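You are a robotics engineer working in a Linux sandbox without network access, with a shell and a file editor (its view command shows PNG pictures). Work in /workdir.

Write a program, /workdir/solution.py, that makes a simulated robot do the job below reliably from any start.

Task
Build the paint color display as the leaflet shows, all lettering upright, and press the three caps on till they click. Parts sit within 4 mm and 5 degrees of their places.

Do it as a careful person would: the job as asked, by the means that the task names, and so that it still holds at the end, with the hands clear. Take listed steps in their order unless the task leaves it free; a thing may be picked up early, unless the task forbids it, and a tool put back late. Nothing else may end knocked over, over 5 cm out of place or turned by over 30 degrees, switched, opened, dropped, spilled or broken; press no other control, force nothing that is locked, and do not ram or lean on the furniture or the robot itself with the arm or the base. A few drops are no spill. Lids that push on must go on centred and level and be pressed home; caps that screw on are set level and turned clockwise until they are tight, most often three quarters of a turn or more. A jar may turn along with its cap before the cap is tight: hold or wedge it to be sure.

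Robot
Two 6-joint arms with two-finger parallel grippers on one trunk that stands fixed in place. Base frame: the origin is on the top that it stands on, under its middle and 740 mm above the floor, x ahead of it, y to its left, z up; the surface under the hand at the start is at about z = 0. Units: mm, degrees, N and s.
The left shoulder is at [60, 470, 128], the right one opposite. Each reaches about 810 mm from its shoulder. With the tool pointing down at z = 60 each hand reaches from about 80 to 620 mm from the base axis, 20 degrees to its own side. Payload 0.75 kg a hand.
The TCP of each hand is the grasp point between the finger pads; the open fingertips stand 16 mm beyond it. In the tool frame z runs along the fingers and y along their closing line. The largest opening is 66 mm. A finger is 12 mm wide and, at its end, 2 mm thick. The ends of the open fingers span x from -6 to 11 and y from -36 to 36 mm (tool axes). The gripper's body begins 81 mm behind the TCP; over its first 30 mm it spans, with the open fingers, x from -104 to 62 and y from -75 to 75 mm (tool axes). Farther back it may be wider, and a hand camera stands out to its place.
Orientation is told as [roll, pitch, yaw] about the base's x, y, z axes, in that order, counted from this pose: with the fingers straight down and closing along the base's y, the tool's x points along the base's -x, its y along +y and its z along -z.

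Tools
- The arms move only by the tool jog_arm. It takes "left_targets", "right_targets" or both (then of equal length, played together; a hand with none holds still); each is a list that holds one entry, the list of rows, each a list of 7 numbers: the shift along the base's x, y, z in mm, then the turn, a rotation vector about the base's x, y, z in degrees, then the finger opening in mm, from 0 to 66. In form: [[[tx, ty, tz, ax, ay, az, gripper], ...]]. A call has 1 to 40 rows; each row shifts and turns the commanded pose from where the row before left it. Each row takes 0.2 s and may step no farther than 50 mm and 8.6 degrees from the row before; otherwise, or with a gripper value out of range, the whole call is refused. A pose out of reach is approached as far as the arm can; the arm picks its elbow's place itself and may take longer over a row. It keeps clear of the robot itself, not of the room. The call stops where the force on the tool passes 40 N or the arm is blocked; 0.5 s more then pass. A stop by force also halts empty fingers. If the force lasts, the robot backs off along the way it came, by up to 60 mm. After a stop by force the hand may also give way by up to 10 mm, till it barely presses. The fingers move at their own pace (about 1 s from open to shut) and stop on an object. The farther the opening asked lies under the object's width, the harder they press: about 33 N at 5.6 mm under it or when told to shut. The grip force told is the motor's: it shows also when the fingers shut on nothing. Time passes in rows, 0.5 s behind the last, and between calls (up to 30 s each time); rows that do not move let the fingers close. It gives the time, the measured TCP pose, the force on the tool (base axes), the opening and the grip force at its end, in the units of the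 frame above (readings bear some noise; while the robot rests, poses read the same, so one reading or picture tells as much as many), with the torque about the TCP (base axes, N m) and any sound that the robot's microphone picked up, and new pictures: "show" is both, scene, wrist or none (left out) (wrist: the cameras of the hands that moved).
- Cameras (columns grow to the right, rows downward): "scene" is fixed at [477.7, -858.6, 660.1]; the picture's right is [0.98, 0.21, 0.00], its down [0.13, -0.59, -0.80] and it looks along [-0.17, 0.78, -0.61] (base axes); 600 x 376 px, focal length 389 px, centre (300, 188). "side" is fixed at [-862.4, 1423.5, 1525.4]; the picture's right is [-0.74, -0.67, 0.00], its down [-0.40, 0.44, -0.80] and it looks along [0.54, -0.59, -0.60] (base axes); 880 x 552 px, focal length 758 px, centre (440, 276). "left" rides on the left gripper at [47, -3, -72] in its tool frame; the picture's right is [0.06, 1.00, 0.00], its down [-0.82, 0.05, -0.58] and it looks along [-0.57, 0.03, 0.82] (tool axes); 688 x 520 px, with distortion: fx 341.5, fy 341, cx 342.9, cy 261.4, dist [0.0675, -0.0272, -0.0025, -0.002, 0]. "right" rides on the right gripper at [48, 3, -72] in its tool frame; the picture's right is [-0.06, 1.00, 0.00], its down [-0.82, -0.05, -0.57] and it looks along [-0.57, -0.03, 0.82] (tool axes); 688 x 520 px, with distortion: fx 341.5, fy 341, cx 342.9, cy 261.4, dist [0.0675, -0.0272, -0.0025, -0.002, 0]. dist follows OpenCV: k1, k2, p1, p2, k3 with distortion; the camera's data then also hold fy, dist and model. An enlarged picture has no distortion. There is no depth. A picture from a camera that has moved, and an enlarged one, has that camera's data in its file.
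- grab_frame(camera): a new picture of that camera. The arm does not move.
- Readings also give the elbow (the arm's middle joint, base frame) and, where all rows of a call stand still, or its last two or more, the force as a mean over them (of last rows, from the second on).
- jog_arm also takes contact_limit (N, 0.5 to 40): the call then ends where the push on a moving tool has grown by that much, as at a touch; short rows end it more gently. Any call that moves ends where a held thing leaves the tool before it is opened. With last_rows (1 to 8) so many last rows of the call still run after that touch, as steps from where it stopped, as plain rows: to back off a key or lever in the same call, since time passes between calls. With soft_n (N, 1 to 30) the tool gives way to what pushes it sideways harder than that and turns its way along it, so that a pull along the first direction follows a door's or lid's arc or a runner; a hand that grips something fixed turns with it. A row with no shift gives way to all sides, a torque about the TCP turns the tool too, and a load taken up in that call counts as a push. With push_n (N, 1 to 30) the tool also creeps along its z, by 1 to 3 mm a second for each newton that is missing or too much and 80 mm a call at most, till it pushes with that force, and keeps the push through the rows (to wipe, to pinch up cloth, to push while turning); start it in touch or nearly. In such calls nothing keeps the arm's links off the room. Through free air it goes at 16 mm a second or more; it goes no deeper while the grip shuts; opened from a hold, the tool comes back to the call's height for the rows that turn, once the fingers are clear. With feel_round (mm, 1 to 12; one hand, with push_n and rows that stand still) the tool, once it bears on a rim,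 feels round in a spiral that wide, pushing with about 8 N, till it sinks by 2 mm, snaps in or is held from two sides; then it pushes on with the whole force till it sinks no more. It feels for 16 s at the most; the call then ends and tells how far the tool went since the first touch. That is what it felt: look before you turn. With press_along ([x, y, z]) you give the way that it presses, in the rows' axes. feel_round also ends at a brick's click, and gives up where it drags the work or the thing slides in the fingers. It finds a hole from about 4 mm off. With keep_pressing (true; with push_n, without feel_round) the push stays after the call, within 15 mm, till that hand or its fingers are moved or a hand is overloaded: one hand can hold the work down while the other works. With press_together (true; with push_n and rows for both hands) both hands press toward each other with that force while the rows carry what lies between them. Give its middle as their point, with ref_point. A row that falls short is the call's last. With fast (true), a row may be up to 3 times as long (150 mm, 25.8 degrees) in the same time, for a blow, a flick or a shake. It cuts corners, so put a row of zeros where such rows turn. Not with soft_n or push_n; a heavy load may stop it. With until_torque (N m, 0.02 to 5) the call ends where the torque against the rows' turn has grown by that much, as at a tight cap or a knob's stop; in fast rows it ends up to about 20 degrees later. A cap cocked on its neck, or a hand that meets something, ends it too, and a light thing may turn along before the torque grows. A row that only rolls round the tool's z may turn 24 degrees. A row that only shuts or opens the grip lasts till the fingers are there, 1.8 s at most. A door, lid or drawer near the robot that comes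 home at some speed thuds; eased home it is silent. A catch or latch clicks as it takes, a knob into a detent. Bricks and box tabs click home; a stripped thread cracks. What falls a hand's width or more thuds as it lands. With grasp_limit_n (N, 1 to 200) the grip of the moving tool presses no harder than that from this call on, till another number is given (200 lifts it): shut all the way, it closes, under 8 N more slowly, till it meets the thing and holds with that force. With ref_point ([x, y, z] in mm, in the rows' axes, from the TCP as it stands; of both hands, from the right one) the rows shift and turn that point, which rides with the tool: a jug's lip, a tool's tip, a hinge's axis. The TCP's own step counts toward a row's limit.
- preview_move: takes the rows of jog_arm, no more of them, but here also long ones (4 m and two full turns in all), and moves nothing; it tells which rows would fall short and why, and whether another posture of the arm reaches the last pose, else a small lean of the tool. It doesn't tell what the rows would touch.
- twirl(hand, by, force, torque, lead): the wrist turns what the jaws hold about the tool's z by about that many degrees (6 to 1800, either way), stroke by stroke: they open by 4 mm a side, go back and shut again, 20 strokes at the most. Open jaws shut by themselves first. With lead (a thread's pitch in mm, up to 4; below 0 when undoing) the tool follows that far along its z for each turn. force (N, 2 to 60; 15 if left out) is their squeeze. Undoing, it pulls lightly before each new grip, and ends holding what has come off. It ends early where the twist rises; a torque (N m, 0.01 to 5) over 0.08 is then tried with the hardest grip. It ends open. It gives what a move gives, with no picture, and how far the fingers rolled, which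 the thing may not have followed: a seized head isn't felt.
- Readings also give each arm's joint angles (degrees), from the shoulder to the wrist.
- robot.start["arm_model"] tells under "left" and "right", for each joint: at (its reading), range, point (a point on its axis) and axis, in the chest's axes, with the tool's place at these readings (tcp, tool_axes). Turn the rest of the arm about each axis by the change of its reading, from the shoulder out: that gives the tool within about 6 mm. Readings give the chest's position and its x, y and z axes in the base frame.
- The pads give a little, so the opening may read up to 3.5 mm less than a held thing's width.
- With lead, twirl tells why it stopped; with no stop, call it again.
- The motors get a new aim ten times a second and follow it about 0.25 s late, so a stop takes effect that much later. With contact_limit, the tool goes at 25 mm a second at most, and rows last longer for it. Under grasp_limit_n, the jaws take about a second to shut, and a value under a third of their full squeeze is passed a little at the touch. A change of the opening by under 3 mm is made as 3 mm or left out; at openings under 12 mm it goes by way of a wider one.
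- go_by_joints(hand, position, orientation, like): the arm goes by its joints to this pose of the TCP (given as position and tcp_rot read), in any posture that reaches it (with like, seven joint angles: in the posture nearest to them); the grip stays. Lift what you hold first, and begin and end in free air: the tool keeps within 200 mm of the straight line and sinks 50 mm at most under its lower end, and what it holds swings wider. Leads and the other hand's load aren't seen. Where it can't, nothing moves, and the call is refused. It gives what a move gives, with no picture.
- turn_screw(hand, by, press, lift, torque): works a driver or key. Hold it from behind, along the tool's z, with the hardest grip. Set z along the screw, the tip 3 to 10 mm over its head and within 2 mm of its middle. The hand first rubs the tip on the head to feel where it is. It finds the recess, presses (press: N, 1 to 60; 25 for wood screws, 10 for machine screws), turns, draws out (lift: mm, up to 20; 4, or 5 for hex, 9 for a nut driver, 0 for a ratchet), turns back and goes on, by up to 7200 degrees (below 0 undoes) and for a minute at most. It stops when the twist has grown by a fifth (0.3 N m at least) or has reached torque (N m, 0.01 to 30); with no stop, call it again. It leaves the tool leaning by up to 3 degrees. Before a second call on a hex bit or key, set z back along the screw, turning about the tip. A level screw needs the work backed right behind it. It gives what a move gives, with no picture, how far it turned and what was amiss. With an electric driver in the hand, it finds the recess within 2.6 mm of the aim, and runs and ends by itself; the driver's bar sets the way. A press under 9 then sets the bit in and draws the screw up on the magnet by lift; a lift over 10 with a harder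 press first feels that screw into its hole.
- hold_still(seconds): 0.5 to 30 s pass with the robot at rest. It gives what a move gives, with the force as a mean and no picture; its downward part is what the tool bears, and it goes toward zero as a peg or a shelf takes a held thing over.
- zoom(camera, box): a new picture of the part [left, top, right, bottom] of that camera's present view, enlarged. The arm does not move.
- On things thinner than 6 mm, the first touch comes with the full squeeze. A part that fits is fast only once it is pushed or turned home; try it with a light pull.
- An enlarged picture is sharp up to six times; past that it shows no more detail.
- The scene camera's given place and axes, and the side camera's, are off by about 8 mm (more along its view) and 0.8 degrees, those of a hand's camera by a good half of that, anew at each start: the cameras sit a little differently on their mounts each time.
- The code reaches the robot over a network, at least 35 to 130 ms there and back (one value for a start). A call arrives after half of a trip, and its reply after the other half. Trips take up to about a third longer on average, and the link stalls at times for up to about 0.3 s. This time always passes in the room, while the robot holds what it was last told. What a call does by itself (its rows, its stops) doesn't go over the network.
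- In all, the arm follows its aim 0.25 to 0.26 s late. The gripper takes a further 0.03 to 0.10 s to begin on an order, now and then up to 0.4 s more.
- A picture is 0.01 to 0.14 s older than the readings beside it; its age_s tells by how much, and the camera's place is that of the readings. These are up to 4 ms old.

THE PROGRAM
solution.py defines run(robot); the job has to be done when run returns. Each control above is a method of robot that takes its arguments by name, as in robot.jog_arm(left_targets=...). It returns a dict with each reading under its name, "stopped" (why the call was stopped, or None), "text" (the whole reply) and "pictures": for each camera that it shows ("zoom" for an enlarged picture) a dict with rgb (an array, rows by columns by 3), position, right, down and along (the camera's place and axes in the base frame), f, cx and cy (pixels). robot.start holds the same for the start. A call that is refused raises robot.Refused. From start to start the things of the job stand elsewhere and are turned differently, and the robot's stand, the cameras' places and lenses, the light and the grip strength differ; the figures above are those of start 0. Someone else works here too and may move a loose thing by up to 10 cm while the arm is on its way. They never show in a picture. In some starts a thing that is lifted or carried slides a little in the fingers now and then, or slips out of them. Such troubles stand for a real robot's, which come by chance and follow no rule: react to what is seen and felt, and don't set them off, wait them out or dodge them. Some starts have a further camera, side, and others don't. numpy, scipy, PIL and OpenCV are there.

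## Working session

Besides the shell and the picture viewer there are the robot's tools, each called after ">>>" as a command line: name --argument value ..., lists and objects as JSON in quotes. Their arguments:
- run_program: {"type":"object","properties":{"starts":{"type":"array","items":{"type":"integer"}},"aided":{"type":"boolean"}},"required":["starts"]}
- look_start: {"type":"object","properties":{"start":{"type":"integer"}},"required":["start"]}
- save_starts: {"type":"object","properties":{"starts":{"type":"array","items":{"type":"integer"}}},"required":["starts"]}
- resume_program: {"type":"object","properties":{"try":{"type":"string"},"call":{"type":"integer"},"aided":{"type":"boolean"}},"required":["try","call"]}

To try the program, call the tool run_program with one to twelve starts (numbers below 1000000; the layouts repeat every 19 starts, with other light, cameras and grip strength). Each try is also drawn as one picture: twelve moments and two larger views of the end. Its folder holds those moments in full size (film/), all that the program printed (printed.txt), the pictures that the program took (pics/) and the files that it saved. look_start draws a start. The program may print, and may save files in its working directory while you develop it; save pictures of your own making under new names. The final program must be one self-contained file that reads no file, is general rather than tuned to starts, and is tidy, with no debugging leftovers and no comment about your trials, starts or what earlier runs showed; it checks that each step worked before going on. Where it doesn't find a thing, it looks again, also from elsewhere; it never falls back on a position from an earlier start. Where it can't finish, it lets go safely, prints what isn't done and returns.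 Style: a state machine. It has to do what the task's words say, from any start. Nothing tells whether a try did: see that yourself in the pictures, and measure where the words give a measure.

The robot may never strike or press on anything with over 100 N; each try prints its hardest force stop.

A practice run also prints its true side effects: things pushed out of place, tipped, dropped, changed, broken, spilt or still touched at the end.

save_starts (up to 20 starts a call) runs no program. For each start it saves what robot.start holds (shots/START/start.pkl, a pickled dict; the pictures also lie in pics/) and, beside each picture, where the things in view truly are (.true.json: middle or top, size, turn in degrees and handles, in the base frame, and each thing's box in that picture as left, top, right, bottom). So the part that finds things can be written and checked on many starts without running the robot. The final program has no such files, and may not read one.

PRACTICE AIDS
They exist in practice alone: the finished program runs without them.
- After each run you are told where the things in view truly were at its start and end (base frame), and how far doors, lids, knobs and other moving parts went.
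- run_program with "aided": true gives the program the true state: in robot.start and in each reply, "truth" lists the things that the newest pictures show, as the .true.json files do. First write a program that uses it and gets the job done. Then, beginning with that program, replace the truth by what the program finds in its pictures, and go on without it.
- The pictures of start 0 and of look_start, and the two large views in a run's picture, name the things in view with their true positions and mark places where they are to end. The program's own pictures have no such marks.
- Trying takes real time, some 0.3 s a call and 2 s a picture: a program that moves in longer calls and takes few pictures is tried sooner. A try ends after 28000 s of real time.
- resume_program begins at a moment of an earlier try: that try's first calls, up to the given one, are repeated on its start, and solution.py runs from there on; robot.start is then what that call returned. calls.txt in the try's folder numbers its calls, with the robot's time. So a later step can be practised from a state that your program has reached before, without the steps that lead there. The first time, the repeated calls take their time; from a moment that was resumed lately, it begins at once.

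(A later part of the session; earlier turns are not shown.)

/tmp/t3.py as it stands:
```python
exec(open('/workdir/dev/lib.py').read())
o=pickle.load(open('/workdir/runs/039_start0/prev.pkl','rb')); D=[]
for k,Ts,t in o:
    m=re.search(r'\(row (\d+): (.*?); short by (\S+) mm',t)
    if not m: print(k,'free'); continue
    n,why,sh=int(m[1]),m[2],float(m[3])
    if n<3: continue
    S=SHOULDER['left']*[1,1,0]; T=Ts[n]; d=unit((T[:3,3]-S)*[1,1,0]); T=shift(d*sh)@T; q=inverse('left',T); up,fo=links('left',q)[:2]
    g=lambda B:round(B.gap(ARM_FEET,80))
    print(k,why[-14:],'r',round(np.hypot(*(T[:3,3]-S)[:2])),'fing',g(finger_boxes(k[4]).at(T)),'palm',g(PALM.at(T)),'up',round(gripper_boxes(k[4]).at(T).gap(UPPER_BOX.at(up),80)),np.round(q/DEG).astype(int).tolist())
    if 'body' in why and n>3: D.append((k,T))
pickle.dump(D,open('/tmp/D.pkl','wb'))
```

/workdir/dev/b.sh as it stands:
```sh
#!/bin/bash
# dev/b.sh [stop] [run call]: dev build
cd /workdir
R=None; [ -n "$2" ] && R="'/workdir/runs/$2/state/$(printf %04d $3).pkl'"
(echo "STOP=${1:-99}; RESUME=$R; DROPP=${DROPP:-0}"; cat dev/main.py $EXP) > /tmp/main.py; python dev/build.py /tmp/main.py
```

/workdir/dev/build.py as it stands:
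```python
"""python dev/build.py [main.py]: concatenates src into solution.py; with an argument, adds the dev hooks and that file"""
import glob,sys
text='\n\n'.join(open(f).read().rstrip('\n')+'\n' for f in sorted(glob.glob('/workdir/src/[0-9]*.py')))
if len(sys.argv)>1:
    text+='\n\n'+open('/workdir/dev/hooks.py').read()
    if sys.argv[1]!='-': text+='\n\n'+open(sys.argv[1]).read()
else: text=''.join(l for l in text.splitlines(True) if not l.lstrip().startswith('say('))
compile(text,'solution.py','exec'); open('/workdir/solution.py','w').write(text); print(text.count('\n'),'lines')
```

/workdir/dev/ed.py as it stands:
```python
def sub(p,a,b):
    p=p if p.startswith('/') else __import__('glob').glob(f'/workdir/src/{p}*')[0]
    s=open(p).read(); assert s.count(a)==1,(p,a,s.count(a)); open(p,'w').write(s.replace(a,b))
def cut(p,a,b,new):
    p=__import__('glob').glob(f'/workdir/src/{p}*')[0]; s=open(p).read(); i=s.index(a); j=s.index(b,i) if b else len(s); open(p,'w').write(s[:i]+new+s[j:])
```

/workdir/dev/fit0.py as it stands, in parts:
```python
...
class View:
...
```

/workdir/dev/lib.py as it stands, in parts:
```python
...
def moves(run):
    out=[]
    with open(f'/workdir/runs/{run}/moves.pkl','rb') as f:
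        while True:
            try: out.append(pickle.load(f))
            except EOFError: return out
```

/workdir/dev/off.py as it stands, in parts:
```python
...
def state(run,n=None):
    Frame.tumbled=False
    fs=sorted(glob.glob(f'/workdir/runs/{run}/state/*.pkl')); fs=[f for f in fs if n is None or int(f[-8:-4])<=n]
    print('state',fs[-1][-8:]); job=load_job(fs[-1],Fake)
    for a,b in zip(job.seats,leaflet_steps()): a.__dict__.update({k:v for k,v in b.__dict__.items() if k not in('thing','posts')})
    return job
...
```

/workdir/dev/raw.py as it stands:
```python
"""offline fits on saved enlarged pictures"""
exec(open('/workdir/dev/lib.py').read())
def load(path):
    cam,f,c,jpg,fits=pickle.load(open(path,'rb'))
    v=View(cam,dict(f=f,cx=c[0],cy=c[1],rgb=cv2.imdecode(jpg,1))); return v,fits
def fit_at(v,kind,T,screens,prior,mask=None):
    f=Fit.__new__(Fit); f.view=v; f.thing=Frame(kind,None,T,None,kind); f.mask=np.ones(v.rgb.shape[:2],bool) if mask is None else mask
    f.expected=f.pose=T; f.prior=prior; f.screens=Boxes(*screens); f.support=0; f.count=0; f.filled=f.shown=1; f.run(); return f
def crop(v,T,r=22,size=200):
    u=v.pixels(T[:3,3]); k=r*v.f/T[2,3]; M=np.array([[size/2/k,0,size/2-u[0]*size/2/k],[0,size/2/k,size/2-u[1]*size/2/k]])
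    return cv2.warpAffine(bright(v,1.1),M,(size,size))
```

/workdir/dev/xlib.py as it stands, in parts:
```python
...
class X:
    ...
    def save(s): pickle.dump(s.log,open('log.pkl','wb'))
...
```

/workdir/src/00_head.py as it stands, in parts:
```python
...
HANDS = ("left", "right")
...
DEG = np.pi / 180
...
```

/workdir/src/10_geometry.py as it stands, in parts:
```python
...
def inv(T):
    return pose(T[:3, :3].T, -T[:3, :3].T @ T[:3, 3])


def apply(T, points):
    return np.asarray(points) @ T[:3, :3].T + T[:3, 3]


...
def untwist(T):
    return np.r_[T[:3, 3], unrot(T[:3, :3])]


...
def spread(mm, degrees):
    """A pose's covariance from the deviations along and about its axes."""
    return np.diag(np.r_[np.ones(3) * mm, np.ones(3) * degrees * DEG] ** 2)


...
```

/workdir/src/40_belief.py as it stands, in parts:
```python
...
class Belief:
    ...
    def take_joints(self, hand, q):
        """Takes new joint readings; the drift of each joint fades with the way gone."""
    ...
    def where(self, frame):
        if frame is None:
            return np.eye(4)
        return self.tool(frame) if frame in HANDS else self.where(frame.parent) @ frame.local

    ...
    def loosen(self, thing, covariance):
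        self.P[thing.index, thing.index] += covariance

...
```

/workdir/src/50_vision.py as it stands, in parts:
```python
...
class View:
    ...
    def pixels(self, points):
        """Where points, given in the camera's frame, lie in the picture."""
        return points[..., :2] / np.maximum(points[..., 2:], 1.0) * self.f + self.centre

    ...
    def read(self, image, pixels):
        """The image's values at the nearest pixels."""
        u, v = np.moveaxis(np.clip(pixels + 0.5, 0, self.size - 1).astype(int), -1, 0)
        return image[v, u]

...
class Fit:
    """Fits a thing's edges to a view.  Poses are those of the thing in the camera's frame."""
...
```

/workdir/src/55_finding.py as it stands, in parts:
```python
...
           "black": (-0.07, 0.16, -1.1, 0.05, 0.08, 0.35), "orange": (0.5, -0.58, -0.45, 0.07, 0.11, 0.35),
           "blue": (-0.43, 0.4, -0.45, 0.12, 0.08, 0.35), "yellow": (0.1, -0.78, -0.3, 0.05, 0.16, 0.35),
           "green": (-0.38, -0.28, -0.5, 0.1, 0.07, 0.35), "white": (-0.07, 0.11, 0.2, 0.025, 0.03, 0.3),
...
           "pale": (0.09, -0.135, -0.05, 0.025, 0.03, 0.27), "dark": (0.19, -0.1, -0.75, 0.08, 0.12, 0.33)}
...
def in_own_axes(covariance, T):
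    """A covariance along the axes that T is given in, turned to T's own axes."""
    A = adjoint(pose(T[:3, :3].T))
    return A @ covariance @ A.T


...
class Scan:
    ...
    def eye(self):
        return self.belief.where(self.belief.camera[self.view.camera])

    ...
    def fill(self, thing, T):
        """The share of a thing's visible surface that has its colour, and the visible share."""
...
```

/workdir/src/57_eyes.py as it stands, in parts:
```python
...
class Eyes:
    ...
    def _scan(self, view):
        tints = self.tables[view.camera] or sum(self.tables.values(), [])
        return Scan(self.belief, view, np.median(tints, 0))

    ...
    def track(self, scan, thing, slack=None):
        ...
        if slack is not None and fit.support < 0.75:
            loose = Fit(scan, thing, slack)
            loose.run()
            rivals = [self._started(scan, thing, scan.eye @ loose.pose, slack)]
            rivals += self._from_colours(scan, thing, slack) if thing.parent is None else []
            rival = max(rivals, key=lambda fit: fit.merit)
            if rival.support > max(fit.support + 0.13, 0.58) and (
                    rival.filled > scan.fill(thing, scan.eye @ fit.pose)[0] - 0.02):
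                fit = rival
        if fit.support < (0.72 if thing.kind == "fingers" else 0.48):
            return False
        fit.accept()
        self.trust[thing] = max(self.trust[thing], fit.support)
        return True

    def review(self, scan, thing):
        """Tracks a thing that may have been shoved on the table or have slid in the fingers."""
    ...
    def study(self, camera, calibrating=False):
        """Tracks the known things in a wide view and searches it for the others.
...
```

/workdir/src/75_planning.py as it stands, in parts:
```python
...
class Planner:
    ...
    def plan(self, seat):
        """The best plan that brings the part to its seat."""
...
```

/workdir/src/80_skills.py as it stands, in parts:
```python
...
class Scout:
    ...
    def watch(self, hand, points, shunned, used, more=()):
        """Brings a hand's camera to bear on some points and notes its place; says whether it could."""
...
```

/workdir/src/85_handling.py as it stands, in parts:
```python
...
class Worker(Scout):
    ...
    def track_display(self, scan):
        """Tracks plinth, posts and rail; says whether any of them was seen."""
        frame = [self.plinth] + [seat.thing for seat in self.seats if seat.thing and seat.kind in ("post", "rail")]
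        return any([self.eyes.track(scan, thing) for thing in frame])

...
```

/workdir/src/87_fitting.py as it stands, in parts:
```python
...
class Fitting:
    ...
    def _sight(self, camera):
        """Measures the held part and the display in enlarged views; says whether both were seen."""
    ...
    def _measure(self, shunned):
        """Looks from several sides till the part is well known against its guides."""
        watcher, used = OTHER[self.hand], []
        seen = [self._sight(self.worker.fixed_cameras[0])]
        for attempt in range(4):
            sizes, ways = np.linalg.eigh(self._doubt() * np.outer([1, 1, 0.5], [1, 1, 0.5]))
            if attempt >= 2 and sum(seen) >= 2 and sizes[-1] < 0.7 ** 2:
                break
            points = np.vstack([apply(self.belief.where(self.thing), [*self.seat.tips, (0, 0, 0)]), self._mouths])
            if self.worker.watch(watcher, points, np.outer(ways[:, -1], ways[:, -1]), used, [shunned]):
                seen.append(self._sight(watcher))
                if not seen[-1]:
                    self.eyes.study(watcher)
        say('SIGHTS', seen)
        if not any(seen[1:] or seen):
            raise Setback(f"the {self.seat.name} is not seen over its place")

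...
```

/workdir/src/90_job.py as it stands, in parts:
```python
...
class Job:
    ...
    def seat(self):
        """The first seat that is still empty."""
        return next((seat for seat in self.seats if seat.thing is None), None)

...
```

```bash
cd /workdir; cat src/55_finding.py
```

```text
# ---------------------------------------------------------------------------- finding things by colour

# Log ratios red/green and blue/green and log brightness, against the table's: means, deviations.
COLOURS = {"table": (0.0, 0.0, -0.1, 0.022, 0.025, 0.25), "red": (0.78, 0.04, -0.8, 0.17, 0.05, 0.38),
           "black": (-0.07, 0.16, -1.1, 0.05, 0.08, 0.35), "orange": (0.5, -0.58, -0.45, 0.07, 0.11, 0.35),
           "blue": (-0.43, 0.4, -0.45, 0.12, 0.08, 0.35), "yellow": (0.1, -0.78, -0.3, 0.05, 0.16, 0.35),
           "green": (-0.38, -0.28, -0.5, 0.1, 0.07, 0.35), "white": (-0.07, 0.11, 0.2, 0.025, 0.03, 0.3),
           "pink": (0.31, 0.2, -0.17, 0.063, 0.045, 0.37), "cream": (-0.01, -0.095, 0.05, 0.022, 0.033, 0.33),
           "pale": (0.09, -0.135, -0.05, 0.025, 0.03, 0.27), "dark": (0.19, -0.1, -0.75, 0.08, 0.12, 0.33)}
PAINT = {"leaflet": ["dark"], "tray": ["pale", "cream"], "holder": ["pale", "cream"], "plinth": ["dark"],
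         "post": ["dark"], "rail": ["dark"], "sign": ["cream"], "cap": ["white"], "fingers": ["black"]}
LIGHT_LETTERS = ("red", "black", "blue", "green")

# The ways in which each kind can rest on the table, and how closely it then keeps to them.
FLAT, HALF_TURN = turn(X * 90 * DEG), turn(Z * np.pi)
RESTS = {"leaflet": [shift(Z * PLAN_HEIGHT)], "tray": [shift(Z * 8)], "holder": [shift(Z * HOLDER_TOP)],
         "plinth": [shift(Z * 17)], "rail": [shift(Z * 6)], "cap": [shift(Z * 11.5)],
         "post": [shift(Z * 88), shift(Z * 11) @ FLAT, shift(Z * 12) @ turn(Y * 90 * DEG)],
         "slat": [shift(Z * 18), shift(Z * 5) @ FLAT], "sign": [shift(Z * 20), shift(Z * 5) @ FLAT]}
UPSET = {"cap": [shift(Z * 11.5) @ FLAT], "rail": [shift(Z * 14) @ FLAT]}
LEVEL, PROPPED = spread([60, 60, 0.3], [0.1, 0.1, 30]), spread([60, 60, 7], [3, 3, 30])
RAISED, TILTED = spread([60, 60, 12], [1, 1, 30]), spread([60, 60, 15], [10, 10, 30])
RESTING = {"slat": PROPPED, "sign": PROPPED, "post": PROPPED, "cap": spread([60, 60, 0.5], 0.1)}
SOLITARY, LETTERED, FIXTURES = ("slat", "sign", "cap"), ("slat", "sign"), ("plinth", "tray", "holder")
ZONE = np.array([[-20, -640], [700, 640]])


def paint(thing):
    return PAINT.get(thing.kind, [thing.name])


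def in_own_axes(covariance, T):
    """A covariance along the axes that T is given in, turned to T's own axes."""
    A = adjoint(pose(T[:3, :3].T))
    return A @ covariance @ A.T


def rests(thing):
    """The poses to search a thing in, each with how closely it keeps to it."""
    if not thing.tumbled:
        return [(rest, RESTING.get(thing.kind, LEVEL)) for rest in RESTS[thing.kind]]
    ways = [(0, spread([60, 60, 2], [0.1, 0.1, 30])), (25, RAISED)]
    ways += [(0, TILTED), (30, TILTED)] * (thing.kind != "cap")
    return [(shift(Z * lift) @ rest, leeway)
            for rest in RESTS[thing.kind] + UPSET.get(thing.kind, []) for lift, leeway in ways]


def table_tint(belief, view):
    """The most common tint where a view should show the table; None if it shows too little."""
    grid = np.c_[np.random.default_rng(0).uniform([0, -600], [520, 600], (6000, 2)), np.zeros(6000)]
    points = apply(inv(belief.where(belief.camera[view.camera])), grid)
    pixels = view.pixels(points)
    seen = view.read(view.tints, pixels[(points[:, 2] > 30) & view.read(view.valid, pixels)])
    if len(seen) < 300:
        return None
    seen = seen[seen[:, 2] > np.percentile(seen[:, 2], 75) - 0.4]
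    tint = np.median(seen, 0)
    for width in (0.06, 0.04, 0.03):
        near = np.linalg.norm(seen[:, :2] - tint[:2], axis=1) < width
        tint = np.median(seen[near], 0) if near.any() else tint
    return tint


class Scan:
    """A view's pixels, sorted by colour."""

    def __init__(self, belief, view, table):
        self.belief, self.view = belief, view
        tints = view.tints - table.astype(np.float32)
        costs = [((tints - model[:3]) / model[3:]) ** 2 @ np.ones(3, np.float32) + 2 * np.log(model[3:]).sum()
                 for model in np.array(list(COLOURS.values()), np.float32)]
        self.labels = np.argmin(costs, 0)
        self.blind = self._mask(["black"]) | ~view.valid

    @property
    def eye(self):
        return self.belief.where(self.belief.camera[self.view.camera])

    def _mask(self, colours):
        return np.isin(list(COLOURS), colours)[self.labels] & self.view.valid

    def mask(self, thing):
        return self._mask(paint(thing))

    def _cover(self, shape, poses, votes):
        """For each pose, the votes of the pixels that the shape covers, and their number."""
        points, normals = shape.skin
        poses = inv(self.eye) @ poses
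        R = poses[:, :3, :3].transpose(0, 2, 1)
        points = points @ R + poses[:, None, :3, 3]
        depth = np.maximum(points[..., 2], 30)
        area = np.maximum(-((normals @ R) * points).sum(2), 0) * self.view.f ** 2 / depth ** 3
        return (area * self.view.read(votes, self.view.pixels(points))).sum(1), area.sum(1)

    def _taken(self, thing, pixels):
        """Which pixels show other known things of the colour of a tumbled part that has no lettering."""
        if thing.kind in LETTERED or not thing.tumbled:
            return np.zeros(len(pixels), bool)
        unlike = [other for other in self.belief.things if other is thing or paint(other) != paint(thing)]
        ends = apply(self.eye, self.view.rays(pixels) * 1500)
        return self.belief.thing_boxes(unlike).grown(3).hide(self.eye[:3, 3], ends)

    def fill(self, thing, T):
        """The share of a thing's visible surface that has its colour, and the visible share."""
        points, normals = thing.shape.skin
        points = apply(T, points)
        area = np.maximum((unit(self.eye[:3, 3] - points) * (normals @ T[:3, :3].T)).sum(1), 0)
        pixels = self.view.pixels(apply(inv(self.eye), points))
        coloured = self.view.read(self.mask(thing), pixels)
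        shown = (coloured | ~self.view.read(self.blind, pixels)) & ~self.belief.screens(
            self.view.camera, thing).hide(self.eye[:3, 3], points, 3.0)
        own = (coloured & shown) * (1 - 0.35 * self._taken(thing, pixels))
        return area @ own / (area @ shown + 1e-9), area @ shown / (area.sum() + 1e-9)

    def lettering(self, thing, T):
        """1 if a part at T shows its lettering upright, -1 if upside down, 0 if it lacks it; None if not to be told.

        The lettering is a band of fine contrast, light or dark, toward the upper edge of either face.
        """
        view, eye = self.view, apply(inv(T), self.eye[:3, 3])
        x, z = np.meshgrid(np.arange(-32, 32, 0.4), [-6, -5, -4, -3, 3, 4, 5, 6])
        points = apply(T, np.c_[x.ravel(), np.full(x.size, np.sign(eye[1]) * thing.shape.size[1] / 2), z.ravel()])
        pixels = view.pixels(apply(inv(self.eye), points))
        hidden = self.belief.screens(view.camera, thing).grown(3).hide(self.eye[:3, 3], points, 5.0)
        usable = (view.read(view.valid, pixels) & ~hidden).reshape(x.shape).all(0)
        usable = usable[1:] & usable[:-1]
        if abs(unit(eye)[1]) < 0.25 or usable.mean() < 0.3 or view.f / np.linalg.norm(eye) < 2:
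            return None
        tones = cv2.remap(view.tones, pixels.reshape(*x.shape, 2).astype(np.float32), None, cv2.INTER_LINEAR).mean(2)
        lower, upper = (np.diff(tones)[:, usable] ** 2).reshape(2, -1).mean(1) + 0.012
        if max(upper / lower, lower / upper) < 5:
            return 0 if lower + upper < 0.04 else None
        way = 1 if upper > lower else -1
        light = way * (tones[4:] - tones[:4])[:, 1:][:, usable].mean() > 0.4
        return way if light == (thing.name in LIGHT_LETTERS) else 0

    def hole(self, middle):
        """The way from a cap's middle to its hole, if that shows as a dark disc in a lighter ring; else None."""
        view, middle = self.view, apply(inv(self.eye), middle)
        ways = unit(np.random.default_rng(0).normal(size=(4000, 3)))
        ways = ways[ways @ unit(middle) < -0.3]
        across, angles = unit(np.cross(ways, middle)), np.arange(16)[:, None, None] * np.pi / 8
        ring = np.cos(angles) * across + np.sin(angles) * np.cross(ways, across)
        inner, outer = (view.pixels(middle + 11.5 * ways + radius * ring) for radius in (3.0, 6.3))
        brightness = view.tints[..., 2]
        contrast = (view.read(brightness, outer) - view.read(brightness, inner)) * view.read(view.valid, outer)
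        contrast = np.percentile(contrast, 15, axis=0)
        return self.eye[:3, :3] @ ways[contrast.argmax()] if contrast.max() > 0.2 else None

    def candidates(self, thing):
        """Where the thing would match a patch of its colour: overlap, pose as seen and as at rest."""
        rng, eye, found = np.random.default_rng(0), self.eye[:3, 3], []
        screens = self.belief.screens(self.view.camera, thing).grown(3)
        mask = cv2.morphologyEx(self.mask(thing).astype(np.uint8), cv2.MORPH_OPEN, np.ones((2, 2)))
        grid = np.mgrid[:self.view.size[1]:4, :self.view.size[0]:4][::-1]
        taken = self._taken(thing, grid.reshape(2, -1).T).reshape(grid[0].shape).astype(np.uint8)
        taken = cv2.resize(taken, mask.shape[::-1], interpolation=cv2.INTER_NEAREST)
        votes, mask = np.where(mask, 1.0 - 0.65 * taken, 0.85 * self.blind - 1.0), mask * (1 - taken)
        _, patches, stats, _ = cv2.connectedComponentsWithStats(mask)
        for patch in np.flatnonzero(stats[:, 4] > 25)[1:]:
            rays = self.view.rays(rng.choice(np.argwhere(patches == patch), 60)[:, ::-1]) @ self.eye[:3, :3].T
            for rest, leeway in rests(thing):
                depth = (rest[2, 3] - eye[2]) / np.minimum(rays[:, 2], -0.05)
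                places = eye + rays * depth[:, None]
                places = places[((places[:, :2] > ZONE[0]) & (places[:, :2] < ZONE[1])).all(1)]
                extent = np.sort(thing.shape.size) * self.view.f / np.median(depth)
                if len(places) and stats[patch, 4] > 0.25 * extent[0] * extent[2]:
                    places = places[~screens.hide(eye, places, 8.0)]
                    if len(places) >= 6:
                        total, area, *poses = self._climb(thing, rest, leeway is TILTED, places, votes, rng)
                        if total > 0.45 * max(area, stats[patch, 4] * (thing.kind in SOLITARY)):
                            found.append((total / max(area, stats[patch, 4]), *poses, leeway))
        return sorted(found, key=lambda entry: -entry[0])[:12 if thing.tumbled else 5]

    def _climb(self, thing, rest, tilted, places, votes, rng):
        """Searches place, range, heading and any tilt for the most votes; gives votes, area and poses."""
        trials = np.array([(x, y, 0, yaw, 0, 0) for x, y, _ in places[:25]
                           for yaw in (np.arange(12) + rng.uniform()) * 30 * DEG])
        scales = [*[thing.shape.size.max()] * 2, 6.0, 2.0, *[2.0 * tilted] * 2]
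        for width in np.geomspace(0.12, 0.01, 14 if tilted else 7):
            poses = np.tile(np.eye(4), (len(trials), 1, 1))
            poses[:, :3, :3] = Rotation.from_euler("ZYX", trials[:, 3:]).as_matrix() @ rest[:3, :3]
            poses[:, :2, 3], poses[:, 2, 3] = trials[:, :2], rest[2, 3]
            poses[:, :3, 3] += unit(self.eye[:3, 3] - poses[:, :3, 3]) * 25 * np.tanh(trials[:, 2:3])
            total, area = self._cover(thing.shape, poses, votes)
            best = np.argsort(-total * (1 - 0.1 * (trials[:, 4:] ** 2).sum(1)))[:6]
            steps = rng.normal(0, width, (120, 6)) * scales * rng.integers(0, 2, (120, 6))
            trials = np.vstack([trials[best], trials[best].repeat(20, 0) + steps])
        T, heading = poses[best[0]], trials[0, 3]
        sight = T[:3, 3] - self.eye[:3, 3]
        rested = pose(rot(Z * heading) @ rest[:3, :3], T[:3, 3] + sight * (rest[2, 3] - T[2, 3]) / sight[2])
        return total[best[0]], area[best[0]], T, rested
```

```bash
cd /workdir; cat > /tmp/t1.py <<'E'
exec(open('/workdir/dev/raw.py').read())
np.set_printoptions(precision=2,suppress=True)
ims=[]
for n in (555,560,565,662):
    v,fits=load(f'/workdir/runs/052_start494012/raw/{n:04d}.pkl')
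    name,kind,T,sup,ok,scr=[f for f in fits if f[0]=='white'][-1]
    for s in (1,3,8):
        f=fit_at(v,kind,T,scr,spread(s,s))
        print(n,s,round(sup,2),round(f.support,2),untwist(inv(T)@f.pose)/[1,1,1,DEG,DEG,DEG],np.linalg.norm(T[:3,3]).round())
    im=v.rgb.copy()
    for u,k in zip(f.pixels,f.match): cv2.circle(im,tuple(np.round(u).astype(int)),1,(0,255,0) if k>.4 else (255,0,0),-1)
    ims.append(im[::-1,::-1])
Image.fromarray(np.vstack([np.hstack(ims[:2]),np.hstack(ims[2:])])).save('/tmp/m.png')
E
OMP_NUM_THREADS=1 python /tmp/t1.py
```

```text
555 1 0.21 0.31 [-0.06 -0.62 -0.39 -0.    0.33 -0.52] 199.0
555 3 0.21 0.69 [-0.16 -1.01 -1.48  0.03  2.53 -1.17] 199.0
555 8 0.21 0.72 [-0.06 -0.63 -1.53 -0.24  2.57 -1.21] 199.0
560 1 0.23 0.33 [-0.3  -0.19 -0.76  0.47  1.   -0.23] 180.0
560 3 0.23 0.64 [-1.03 -0.68 -0.56  2.81  2.   -1.08] 180.0
560 8 0.23 0.64 [-4.65 -3.52  2.4   4.56 -1.15 -4.7 ] 180.0
565 1 0.22 0.25 [-0.08  0.01 -0.22  0.27  0.29  0.04] 179.0
565 3 0.22 0.63 [-1.05 -0.69 -0.44  2.88  2.01 -1.01] 179.0
565 8 0.22 0.63 [-1.14 -0.63 -0.36  4.13  2.36 -1.2 ] 179.0
662 1 0.42 0.48 [ 0.05 -0.01  0.11 -0.02 -0.43  0.1 ] 198.0
662 3 0.42 0.57 [-0.15  1.22 -1.6  -0.07 -0.47 -2.14] 198.0
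662 8 0.42 0.71 [-0.54  0.67 -1.6   0.01 -0.46 -1.47] 198.0
```

View /tmp/m.png

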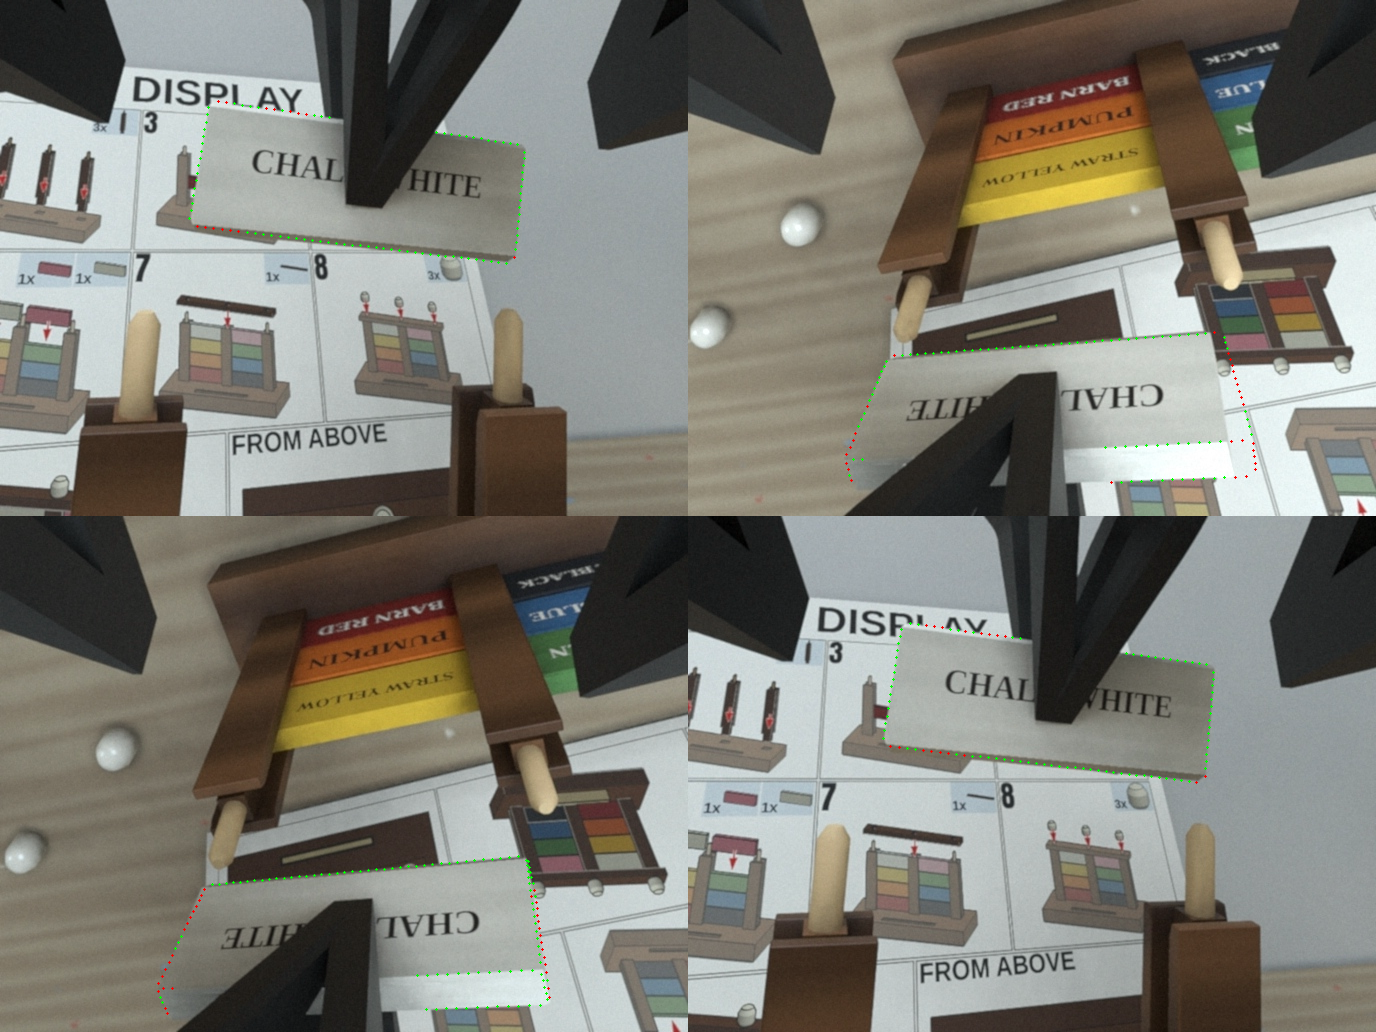

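```bash
cd /workdir; cat > /tmp/t2.py <<'E'
exec(open('/workdir/dev/off.py').read())
np.set_printoptions(precision=2,suppress=True,linewidth=200)
def load(path):
    cam,f,c,jpg,fits=pickle.load(open(path,'rb'))
    return View(cam,dict(f=f,cx=c[0],cy=c[1],rgb=cv2.imdecode(jpg,1))),fits
run='052_start494012'
mv=[]
with open(f'/workdir/runs/{run}/moves.pkl','rb') as f:
    try:
        while 1: mv.append(pickle.load(f))
    except EOFError: pass
for st,ns in ((548,(551,555,560,565,571)),(655,(659,662,666,670,674))):
    job=state(run,st); b=job.belief; e=job.worker.eyes; th=job.plan.thing
    b.loosen(th, in_own_axes(spread([1.0, 0.05, 1.0], [0.1, 2.0, 0.1]), th.local))
    for n in ns:
        for m in mv:
            if m['call']<=n: b.take_joints(m['hand'],m['q1']) if m['call']>st and not m.get('done') else None; m['done']=m['call']>st
        v,fits=load(f'/workdir/runs/{run}/raw/{n:04d}.pkl'); sc=e._scan(v)
        job.worker.track_display(sc)
        T=b.where(th); p=apply(T,[(x,np.sign(apply(inv(T),sc.eye[:3,3])[1])*5,-9) for x in(-35,-25,25,35)]); u=v.pixels(apply(inv(sc.eye),p))
        before=th.local
        print(n,'fill',np.round(sc.fill(th,T),2),[list(COLOURS)[k] for k in v.read(sc.labels,u)],np.median(v.read(v.tints,u),0)-np.median(e.tables[v.camera],0),'seen',e.review(sc,th),untwist(inv(before)@th.local)/[1,1,1,DEG,DEG,DEG])
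E
OMP_NUM_THREADS=1 python /tmp/t2.py
```

```text
state 0548.pkl
551 fill [0.95 0.72] ['dark', 'dark', 'black', 'black'] [ 0.02  0.03 -1.06] seen True [ 0.82 -0.01  0.81  0.01 -2.87 -0.14]
among 14 (np.float64(0.56), array([-4.37, -0.01,  1.58, -0.  ,  1.92, -0.  ]))
555 fill [0.56 0.86] ['white', 'white', 'table', 'table'] [-0.04  0.05 -0.  ] seen True [-2.3  -0.05  3.36 -0.11  3.61 -0.13]
among 0 None
560 fill [0.69 0.56] ['white', 'white', 'table', 'table'] [-0.04  0.06  0.18] seen False [0. 0. 0. 0. 0. 0.]
among 0 None
565 fill [0.67 0.57] ['white', 'white', 'table', 'table'] [-0.04  0.07  0.03] seen False [0. 0. 0. 0. 0. 0.]
571 fill [0.59 0.71] ['white', 'white', 'table', 'table'] [-0.04  0.05 -0.06] seen True [ 0.03  0.03 -0.18  0.05  0.06 -0.01]
state 0655.pkl
659 fill [0.98 0.81] ['black', 'black', 'dark', 'black'] [-0.04  0.06 -1.02] seen True [-0.68 -0.01  0.8   0.25  0.25 -0.05]
662 fill [0.58 0.91] ['table', 'white', 'white', 'white'] [-0.05  0.06 -0.02] seen True [ 1.58 -0.    0.91  0.02 -0.43 -0.02]
among 3 None
666 fill [0.79 0.63] ['table', 'table', 'white', 'white'] [-0.05  0.05 -0.02] seen False [0. 0. 0. 0. 0. 0.]
among 13 None
670 fill [0.57 0.89] ['table', 'table', 'white', 'white'] [-0.04  0.05 -0.01] seen False [0. 0. 0. 0. 0. 0.]
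674 fill [0.77 0.9 ] ['table', 'white', 'white', 'white'] [-0.05  0.06  0.12] seen True [-1.    0.05  2.78 -0.04 -0.07 -0.19]
```

```bash
cd /workdir; python - <<'E'
exec(open('dev/ed.py').read())
sub('57','''                fit = rival
        if fit.support <''','''                fit = rival
            elif thing.parent in HANDS and loose.support > max(fit.support + 0.18, 0.55) and loose.surprise < 3.5:
                fit = loose    # in the hand's shade, edges tell more than colour
        if fit.support <''')
E
cat dev/lib.py | head -12; OMP_NUM_THREADS=1 python /tmp/t2.py
```

```text
"""loads the src modules as one namespace, plus drawing helpers"""
import glob,pickle,sys,time
for _f in sorted(glob.glob('/workdir/src/[0-9]*.py')): exec(compile(open(_f).read(),_f,'exec'))
from PIL import Image
np.set_printoptions(precision=2,suppress=True,linewidth=200)
def montage(ims,out='/tmp/m.png',cols=2,rot180=True,maxw=1600):
    h=max(i.shape[0] for i in ims);w=max(i.shape[1] for i in ims);rows=(len(ims)+cols-1)//cols
    W=np.zeros((h*rows,w*cols,3),np.uint8)
    for k,i in enumerate(ims):
        if rot180:i=i[::-1,::-1]
        W[k//cols*h:k//cols*h+i.shape[0],k%cols*w:k%cols*w+i.shape[1]]=i
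    if W.shape[1]>maxw: W=cv2.resize(W,None,fx=maxw/W.shape[1],fy=maxw/W.shape[1],interpolation=cv2.INTER_AREA)
state 0548.pkl
551 fill [0.95 0.72] ['dark', 'dark', 'black', 'black'] [ 0.02  0.03 -1.06] seen True [ 0.82 -0.01  0.81  0.01 -2.87 -0.14]
555 fill [0.56 0.86] ['white', 'white', 'table', 'table'] [-0.04  0.05 -0.  ] seen True [-2.34 -0.06  3.51 -0.05  3.31 -0.2 ]
560 fill [0.69 0.55] ['white', 'white', 'table', 'table'] [-0.04  0.06  0.18] seen True [-0.22  0.    0.94 -0.02  0.22 -0.05]
among 0 None
565 fill [0.71 0.53] ['white', 'white', 'table', 'table'] [-0.04  0.06  0.02] seen False [0. 0. 0. 0. 0. 0.]
among 6 None
571 fill [0.66 0.71] ['white', 'white', 'table', 'table'] [-0.04  0.05 -0.06] seen False [0. 0. 0. 0. 0. 0.]
state 0655.pkl
659 fill [0.98 0.81] ['black', 'black', 'dark', 'black'] [-0.04  0.06 -1.02] seen True [-0.68 -0.01  0.8   0.25  0.25 -0.05]
662 fill [0.58 0.91] ['table', 'white', 'white', 'white'] [-0.05  0.06 -0.02] seen True [ 1.58 -0.    0.91  0.02 -0.43 -0.02]
among 3 None
666 fill [0.79 0.63] ['table', 'table', 'white', 'white'] [-0.05  0.05 -0.02] seen False [0. 0. 0. 0. 0. 0.]
among 13 None
670 fill [0.57 0.89] ['table', 'table', 'white', 'white'] [-0.04  0.05 -0.01] seen False [0. 0. 0. 0. 0. 0.]
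674 fill [0.77 0.9 ] ['table', 'white', 'white', 'white'] [-0.05  0.06  0.12] seen True [-1.    0.05  2.78 -0.04 -0.07 -0.19]
```

```bash
cd /workdir; python - <<'E'
s=open('/tmp/t2.py').read()
s=s.replace("        before=th.local\n","""        before=th.local
        for lab,sl in (('tight',0.0),('slack',in_own_axes(spread([6,.3,6],[.5,10,.5]),th.local)),('slack2',in_own_axes(spread([3,.8,3],[1,4,1]),th.local)),('all',spread(3,3))):
            f=Fit(sc,th,sl); f.run(); print('    ',lab,round(f.support,2),round(f.surprise,1),f.count,untwist(inv(f.expected)@f.pose)/[1,1,1,DEG,DEG,DEG],np.sqrt(np.diag(f.prior))/[1,1,1,DEG,DEG,DEG] if lab=='tight' else '')
""")
open('/tmp/t3.py','w').write(s)
E
OMP_NUM_THREADS=1 python /tmp/t3.py | cut -c1-170
```

```text
state 0548.pkl
     tight 0.87 1.5 62 [ 1.17 -0.12  1.03 -0.01 -2.93 -0.2 ] [1.72 0.93 1.7  0.47 2.84 0.48]
     slack 0.88 0.6 62 [ 1.92 -0.19  0.88 -0.06 -3.45 -0.26] 
     slack2 0.88 1.0 62 [ 1.5  -0.25  1.13 -0.14 -3.35 -0.36] 
     all 0.88 1.0 62 [ 1.52 -0.36  1.08 -0.31 -3.3  -0.51] 
551 fill [0.95 0.72] ['dark', 'dark', 'black', 'black'] [ 0.02  0.03 -1.06] seen True [ 0.82 -0.01  0.81  0.01 -2.87 -0.14]
     tight 0.32 2.3 98 [-2.88 -0.01  2.52  0.01  0.13 -0.05] [1.27 0.38 1.23 0.34 0.73 0.3 ]
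     slack 0.63 0.9 95 [-2.4  -0.16  3.57 -0.06  3.33 -0.21] 
     slack2 0.62 2.1 94 [-3.06 -0.69  3.72 -0.1   3.11 -1.22] 
     all 0.71 1.8 84 [-2.8   0.15  3.52  0.36  2.94 -2.01] 
555 fill [0.56 0.86] ['white', 'white', 'table', 'table'] [-0.04  0.05 -0.  ] seen True [-2.34 -0.06  3.51 -0.05  3.31 -0.2 ]
     tight 0.34 1.0 105 [-0.06 -0.03 -0.2   0.09 -0.03  0.17] [0.18 0.35 0.33 0.58 0.52 0.47]
     slack 0.58 0.2 104 [-0.22 -0.    0.94 -0.02  0.22 -0.06] 
     slack2 0.58 0.4 105 [-0.21  0.11  0.8  -0.01  0.25 -0.2 ] 
     all 0.68 1.3 106 [-0.26  0.12  0.02  3.82  0.13  0.1 ] 
560 fill [0.69 0.55] ['white', 'white', 'table', 'table'] [-0.04  0.06  0.18] seen True [-0.22  0.    0.94 -0.02  0.22 -0.05]
     tight 0.48 0.4 105 [ 0.04  0.05 -0.07  0.08 -0.04 -0.01] [0.14 0.37 0.38 0.62 0.39 0.45]
     slack 0.34 0.5 126 [ 0.01  0.15 -1.03  0.14 -0.53 -0.31] 
     slack2 0.37 0.5 105 [ 0.02  0.03 -0.95  0.35 -0.34 -0.12] 
     all 0.67 1.4 105 [ 0.06  0.47 -0.88  4.17 -0.38 -0.42] 
among 0 None
565 fill [0.71 0.53] ['white', 'white', 'table', 'table'] [-0.04  0.06  0.02] seen False [0. 0. 0. 0. 0. 0.]
     tight 0.17 0.2 63 [-0.    0.    0.03  0.04 -0.03 -0.05] [0.16 0.41 0.37 0.63 0.39 0.45]
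     slack 0.52 0.2 64 [-0.36 -0.05  0.73 -0.03  0.17  0.  ] 
     slack2 0.57 0.3 62 [-0.35 -0.09  0.7  -0.05 -0.15 -0.07] 
     all 0.62 0.6 59 [ 0.08  1.27  0.44  0.33 -0.65 -0.82] 
among 6 None
571 fill [0.66 0.71] ['white', 'white', 'table', 'table'] [-0.04  0.05 -0.06] seen False [0. 0. 0. 0. 0. 0.]
state 0655.pkl
     tight 0.83 1.1 60 [-1.01 -0.04  0.98  0.27  0.29 -0.08] [1.72 0.95 1.69 0.47 2.84 0.48]
     slack 0.86 0.9 62 [-1.68  0.    2.35  0.46  4.1  -0.09] 
     slack2 0.88 1.3 61 [-1.77  0.1   2.15  0.64  3.96 -0.21] 
     all 0.88 1.3 61 [-1.72  0.25  2.16  0.89  3.92 -0.43] 
659 fill [0.98 0.81] ['black', 'black', 'dark', 'black'] [-0.04  0.06 -1.02] seen True [-0.68 -0.01  0.8   0.25  0.25 -0.05]
     tight 0.55 1.8 115 [ 2.31 -0.09  1.38 -0.04 -0.6  -0.01] [1.33 0.33 1.19 0.34 0.8  0.32]
     slack 0.53 0.8 115 [ 1.23  0.24  3.04  0.06 -0.65 -0.3 ] 
     slack2 0.55 1.1 115 [ 1.28  0.35  3.04  0.03 -0.61 -0.41] 
     all 0.56 1.3 116 [ 2.15  1.11  3.19 -0.09 -0.44 -1.78] 
662 fill [0.58 0.91] ['table', 'white', 'white', 'white'] [-0.05  0.06 -0.02] seen True [ 1.58 -0.    0.91  0.02 -0.43 -0.02]
     tight 0.27 2.4 122 [-0.29  0.21 -0.05 -0.   -0.05 -0.12] [0.17 0.28 0.26 0.32 0.22 0.31]
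     slack 0.4 1.0 122 [-0.75  0.24 -0.04 -0.08  0.4  -0.5 ] 
     slack2 0.43 0.9 122 [-0.68  0.37  0.33 -0.54  0.62 -0.56] 
     all 0.65 1.3 121 [-1.2  -0.23  0.97 -3.    1.82 -1.04] 
among 3 None
666 fill [0.79 0.63] ['table', 'table', 'white', 'white'] [-0.05  0.05 -0.02] seen False [0. 0. 0. 0. 0. 0.]
     tight 0.13 0.6 115 [-0.08 -0.01 -0.04 -0.01  0.03  0.  ] [0.14 0.31 0.16 0.33 0.22 0.31]
     slack 0.43 0.7 115 [ 2.9   0.02  2.62 -0.    0.03  0.01] 
     slack2 0.48 0.9 115 [-0.42  0.05  2.63  0.02 -0.03 -0.01] 
     all 0.58 1.2 115 [-0.51  1.52  2.83 -0.1   0.15 -1.5 ] 
among 13 None
670 fill [0.57 0.89] ['table', 'table', 'white', 'white'] [-0.04  0.05 -0.01] seen False [0. 0. 0. 0. 0. 0.]
     tight 0.22 1.1 118 [-0.12  0.19 -0.06  0.13  0.07 -0.27] [0.28 0.3  0.18 0.33 0.22 0.31]
     slack 0.59 0.6 119 [-0.99  0.11  2.77 -0.02 -0.1  -0.2 ] 
     slack2 0.59 1.0 119 [-0.82  0.23  2.77 -0.09 -0.12 -0.18] 
     all 0.56 2.2 117 [ 3.48 -5.1   1.98 -0.36  0.16 -0.77] 
674 fill [0.77 0.9 ] ['table', 'white', 'white', 'white'] [-0.05  0.06  0.12] seen True [-1.    0.05  2.78 -0.04 -0.07 -0.19]
```

```bash
cd /workdir; grep -n "class Seat" -A62 src/30_shapes.py; cat src/00_head.py
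```

```text
"""Builds the paint color display with two arms.

The readings of the arms are some millimetres and degrees off, so one Kalman filter holds the
errors of arms and cameras together with the poses of all things.  It is fed by fitting the
edges of the things' known shapes to pictures.  A state machine (class Job) takes the leaflet's
steps in their order: find the part, plan a grip, pick, hand over if need be, align under the
other hand's camera, insert, and check.  Lengths are in mm, angles in radians.
"""
import collections
import functools
import heapq
import itertools

import cv2
import numpy as np
from scipy.spatial.transform import Rotation

HANDS = ("left", "right")
OTHER = {"left": "right", "right": "left"}
SIDE = {"left": 1, "right": -1}
X, Y, Z = np.eye(3)
DEG = np.pi / 180
OPEN = 66.0


class Setback(Exception):
    """A step did not work out; the state machine decides how to go on."""
```

```bash
cd /workdir; grep -n "class Seat" src/*; sed -n '/^class Seat/,/^class Grip/p' src/75_planning.py | head -80; sed -n 1,30p src/75_planning.py | head -5
```

```text
src/75_planning.py:45:class Seat:
class Seat:
    """A part's place in the plinth's frame.

    `entry` is the height above it at which the part meets its guides, `fence` how much higher
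    than that other things stand close by, and `tips` are its points that have to go in.
    """

    def __init__(self, name, kind, place, entry, tips, posts=(), fence=0.0):
        self.name, self.kind, self.place, self.entry, self.posts = name, kind, shift(place), entry, posts
        self.tips, self.fence = np.array(tips, float), fence
        self.play = 4.0 if kind == "sign" else 8.0    # how far the fingers have to open to let go
        self.aside = -12.0 if kind == "sign" else 0.0    # how far off the row the part is measured
        self.thing = None

    def turns(self):
        return [turn(Z * yaw * DEG) for yaw in range(0, 360, 30 if self.kind == "cap" else 180)]

    def pose(self, belief, plinth):
        """The place on the table, shifted and turned to suit the tops of the posts that guide it."""
        T = self.place
        if self.posts:
            tops = np.array([apply(belief.relative(seat.thing, plinth)[0], Z * POST_TOP) for seat in self.posts])
            span = tops[-1] - tops[0]
            T = pose(rot(Z * np.arctan2(span[1], span[0])), [*tops.mean(0)[:2], T[2, 3]])
        return belief.where(plinth) @ T


def leaflet_steps():
    """The seats in the leaflet's order.  Seen from the sign's side, the left bay is at -x."""
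    top = PLINTH_TOP + POST_BODY
    posts = [Seat("post", "post", (k * POST_PITCH, POST_ROW, PLINTH_TOP - POST_FOOT), TENON,
                  [(-9, 0, -88), (9, 0, -88)]) for k in (-1, 0, 1)]
    rows = (("red", "black"), ("orange", "blue"), ("yellow", "green"), ("white", "pink"))
    slats = [Seat(colour, "slat", ((bay - 0.5) * POST_PITCH, POST_ROW, PLINTH_TOP + 16 + 32 * row),
                  POST_BODY - 32 * row, [(-44, 0, -16), (44, 0, -16)], posts[bay:bay + 2], PIN)
             for row, colours in enumerate(rows) for bay, colour in enumerate(colours)]
    rail = Seat("rail", "rail", (0, POST_ROW, top + 6), PIN, [(-100, 0, -6), (100, 0, -6)], posts)
    caps = [Seat("cap", "cap", (post.place[0, 3], POST_ROW, top + 23.5), PIN - 12, [(0, 0, -11.5)], [post])
            for post in posts]
    sign = Seat("sign", "sign", (0, SLOT_ROW, PLINTH_TOP - SLOT_DEPTH + 16), SLOT_DEPTH, [(-60, 0, -16), (60, 0, -16)])
    return posts + slats + [rail] + caps + [sign]


class Planner:
    """Chooses hand and grip for a part, and a way from hand to hand where one grip will not do."""

    def __init__(self, belief, plinth, thing, more=(), without=(), failed=()):
        self.belief, self.plinth, self.thing, self.failed = belief, plinth, thing, failed
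        self.spaces = {hand: Space(belief, hand, [thing, *without], other_arm=False, more=more) for hand in HANDS}

    @staticmethod
    def _alike(hold, other):
        far, turned = apart(hold.grip.tool, other.grip.tool)
        return hold.hand == other.hand and far < 15 and turned < 20 * DEG

    def _sorted(self, holds):
        """The possible holds, best first; those like one that has failed count as worse."""
        holds = [hold._replace(cost=hold.cost + sum(self._alike(hold, other) for other in self.failed))
                 for hold in holds if hold.cost < np.inf]
        return sorted(holds, key=lambda hold: hold.cost)

    def _standing(self, hold, T):
        """The cost of picking up or setting down the part at the pose T."""
        space, tool, opening = self.spaces[hold.hand], T @ hold.grip.tool @ hold.skew, hold.grip.width + hold.spare
        cost = space.cost(tool, opening) if tool[2, 2] < 0.1 else np.inf
        for other in (tool @ shift(Z * -BACK / 2), tool @ shift(Z * -BACK), shift(Z * 40) @ tool):
            cost = cost if cost == np.inf else max(cost, space.cost(other, opening))
        return 0.6 * cost if cost < np.inf and space.cost(tool, hold.grip.width) < np.inf else np.inf

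    def picks(self):
        """The holds with which the part can be taken, best first; its present one if it is held."""
        thing = self.thing
        if thing.parent in HANDS:
            return [Hold(0.0, thing.parent, Grip(inv(thing.local), self.belief.opening[thing.parent] + 1.5, 0.0))]
        T = self.belief.where(thing)

        def rated(holds):
            return self._sorted(hold._replace(cost=hold.cost + self._standing(hold, T)) for hold in holds)

        plain = [Hold(0.3 * grip.cost, hand, grip) for hand in HANDS for grip in grips(thing.kind)]
# ---------------------------------------------------------------------------- grips, seats and plans

SPARE, BACK = 14.0, 70.0    # the opening beyond a part's width, and the length of the approach

Grip = collections.namedtuple("Grip", "tool width cost")    # the tool's pose in the part's frame
```

```bash
cd /workdir; python - <<'E'
exec(open('dev/ed.py').read())
sub('75','''        self.thing = None

    def turns''','''        self.poor_views = []    # places from which a part over this seat was not made out
        self.thing = None

    def turns''')
sub('87','''            if self.worker.watch(watcher, points, np.outer(ways[:, -1], ways[:, -1]), used, [shunned]):
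                seen.append(self._sight(watcher))
                if not seen[-1]:
                    self.eyes.study(watcher)
''','''            places = used + self.seat.poor_views
            if self.worker.watch(watcher, points, np.outer(ways[:, -1], ways[:, -1]), places, [shunned]):
                used.append(places[-1])
                seen.append(self._sight(watcher))
                if not seen[-1]:
                    self.seat.poor_views.append(places[-1])
                    self.eyes.study(watcher)
''')
E
bash dev/b.sh; python - <<'E'
print([19*k+l for k,l in zip(range(30001,30020,1),range(19))], [(19*k+l)%19 for k,l in zip(range(30001,30020,1),range(19))])
E
```

```text
2873 lines
[570019, 570039, 570059, 570079, 570099, 570119, 570139, 570159, 570179, 570199, 570219, 570239, 570259, 570279, 570299, 570319, 570339, 570359, 570379] [0, 1, 2, 3, 4, 5, 6, 7, 8, 9, 10, 11, 12, 13, 14, 15, 16, 17, 18]
```

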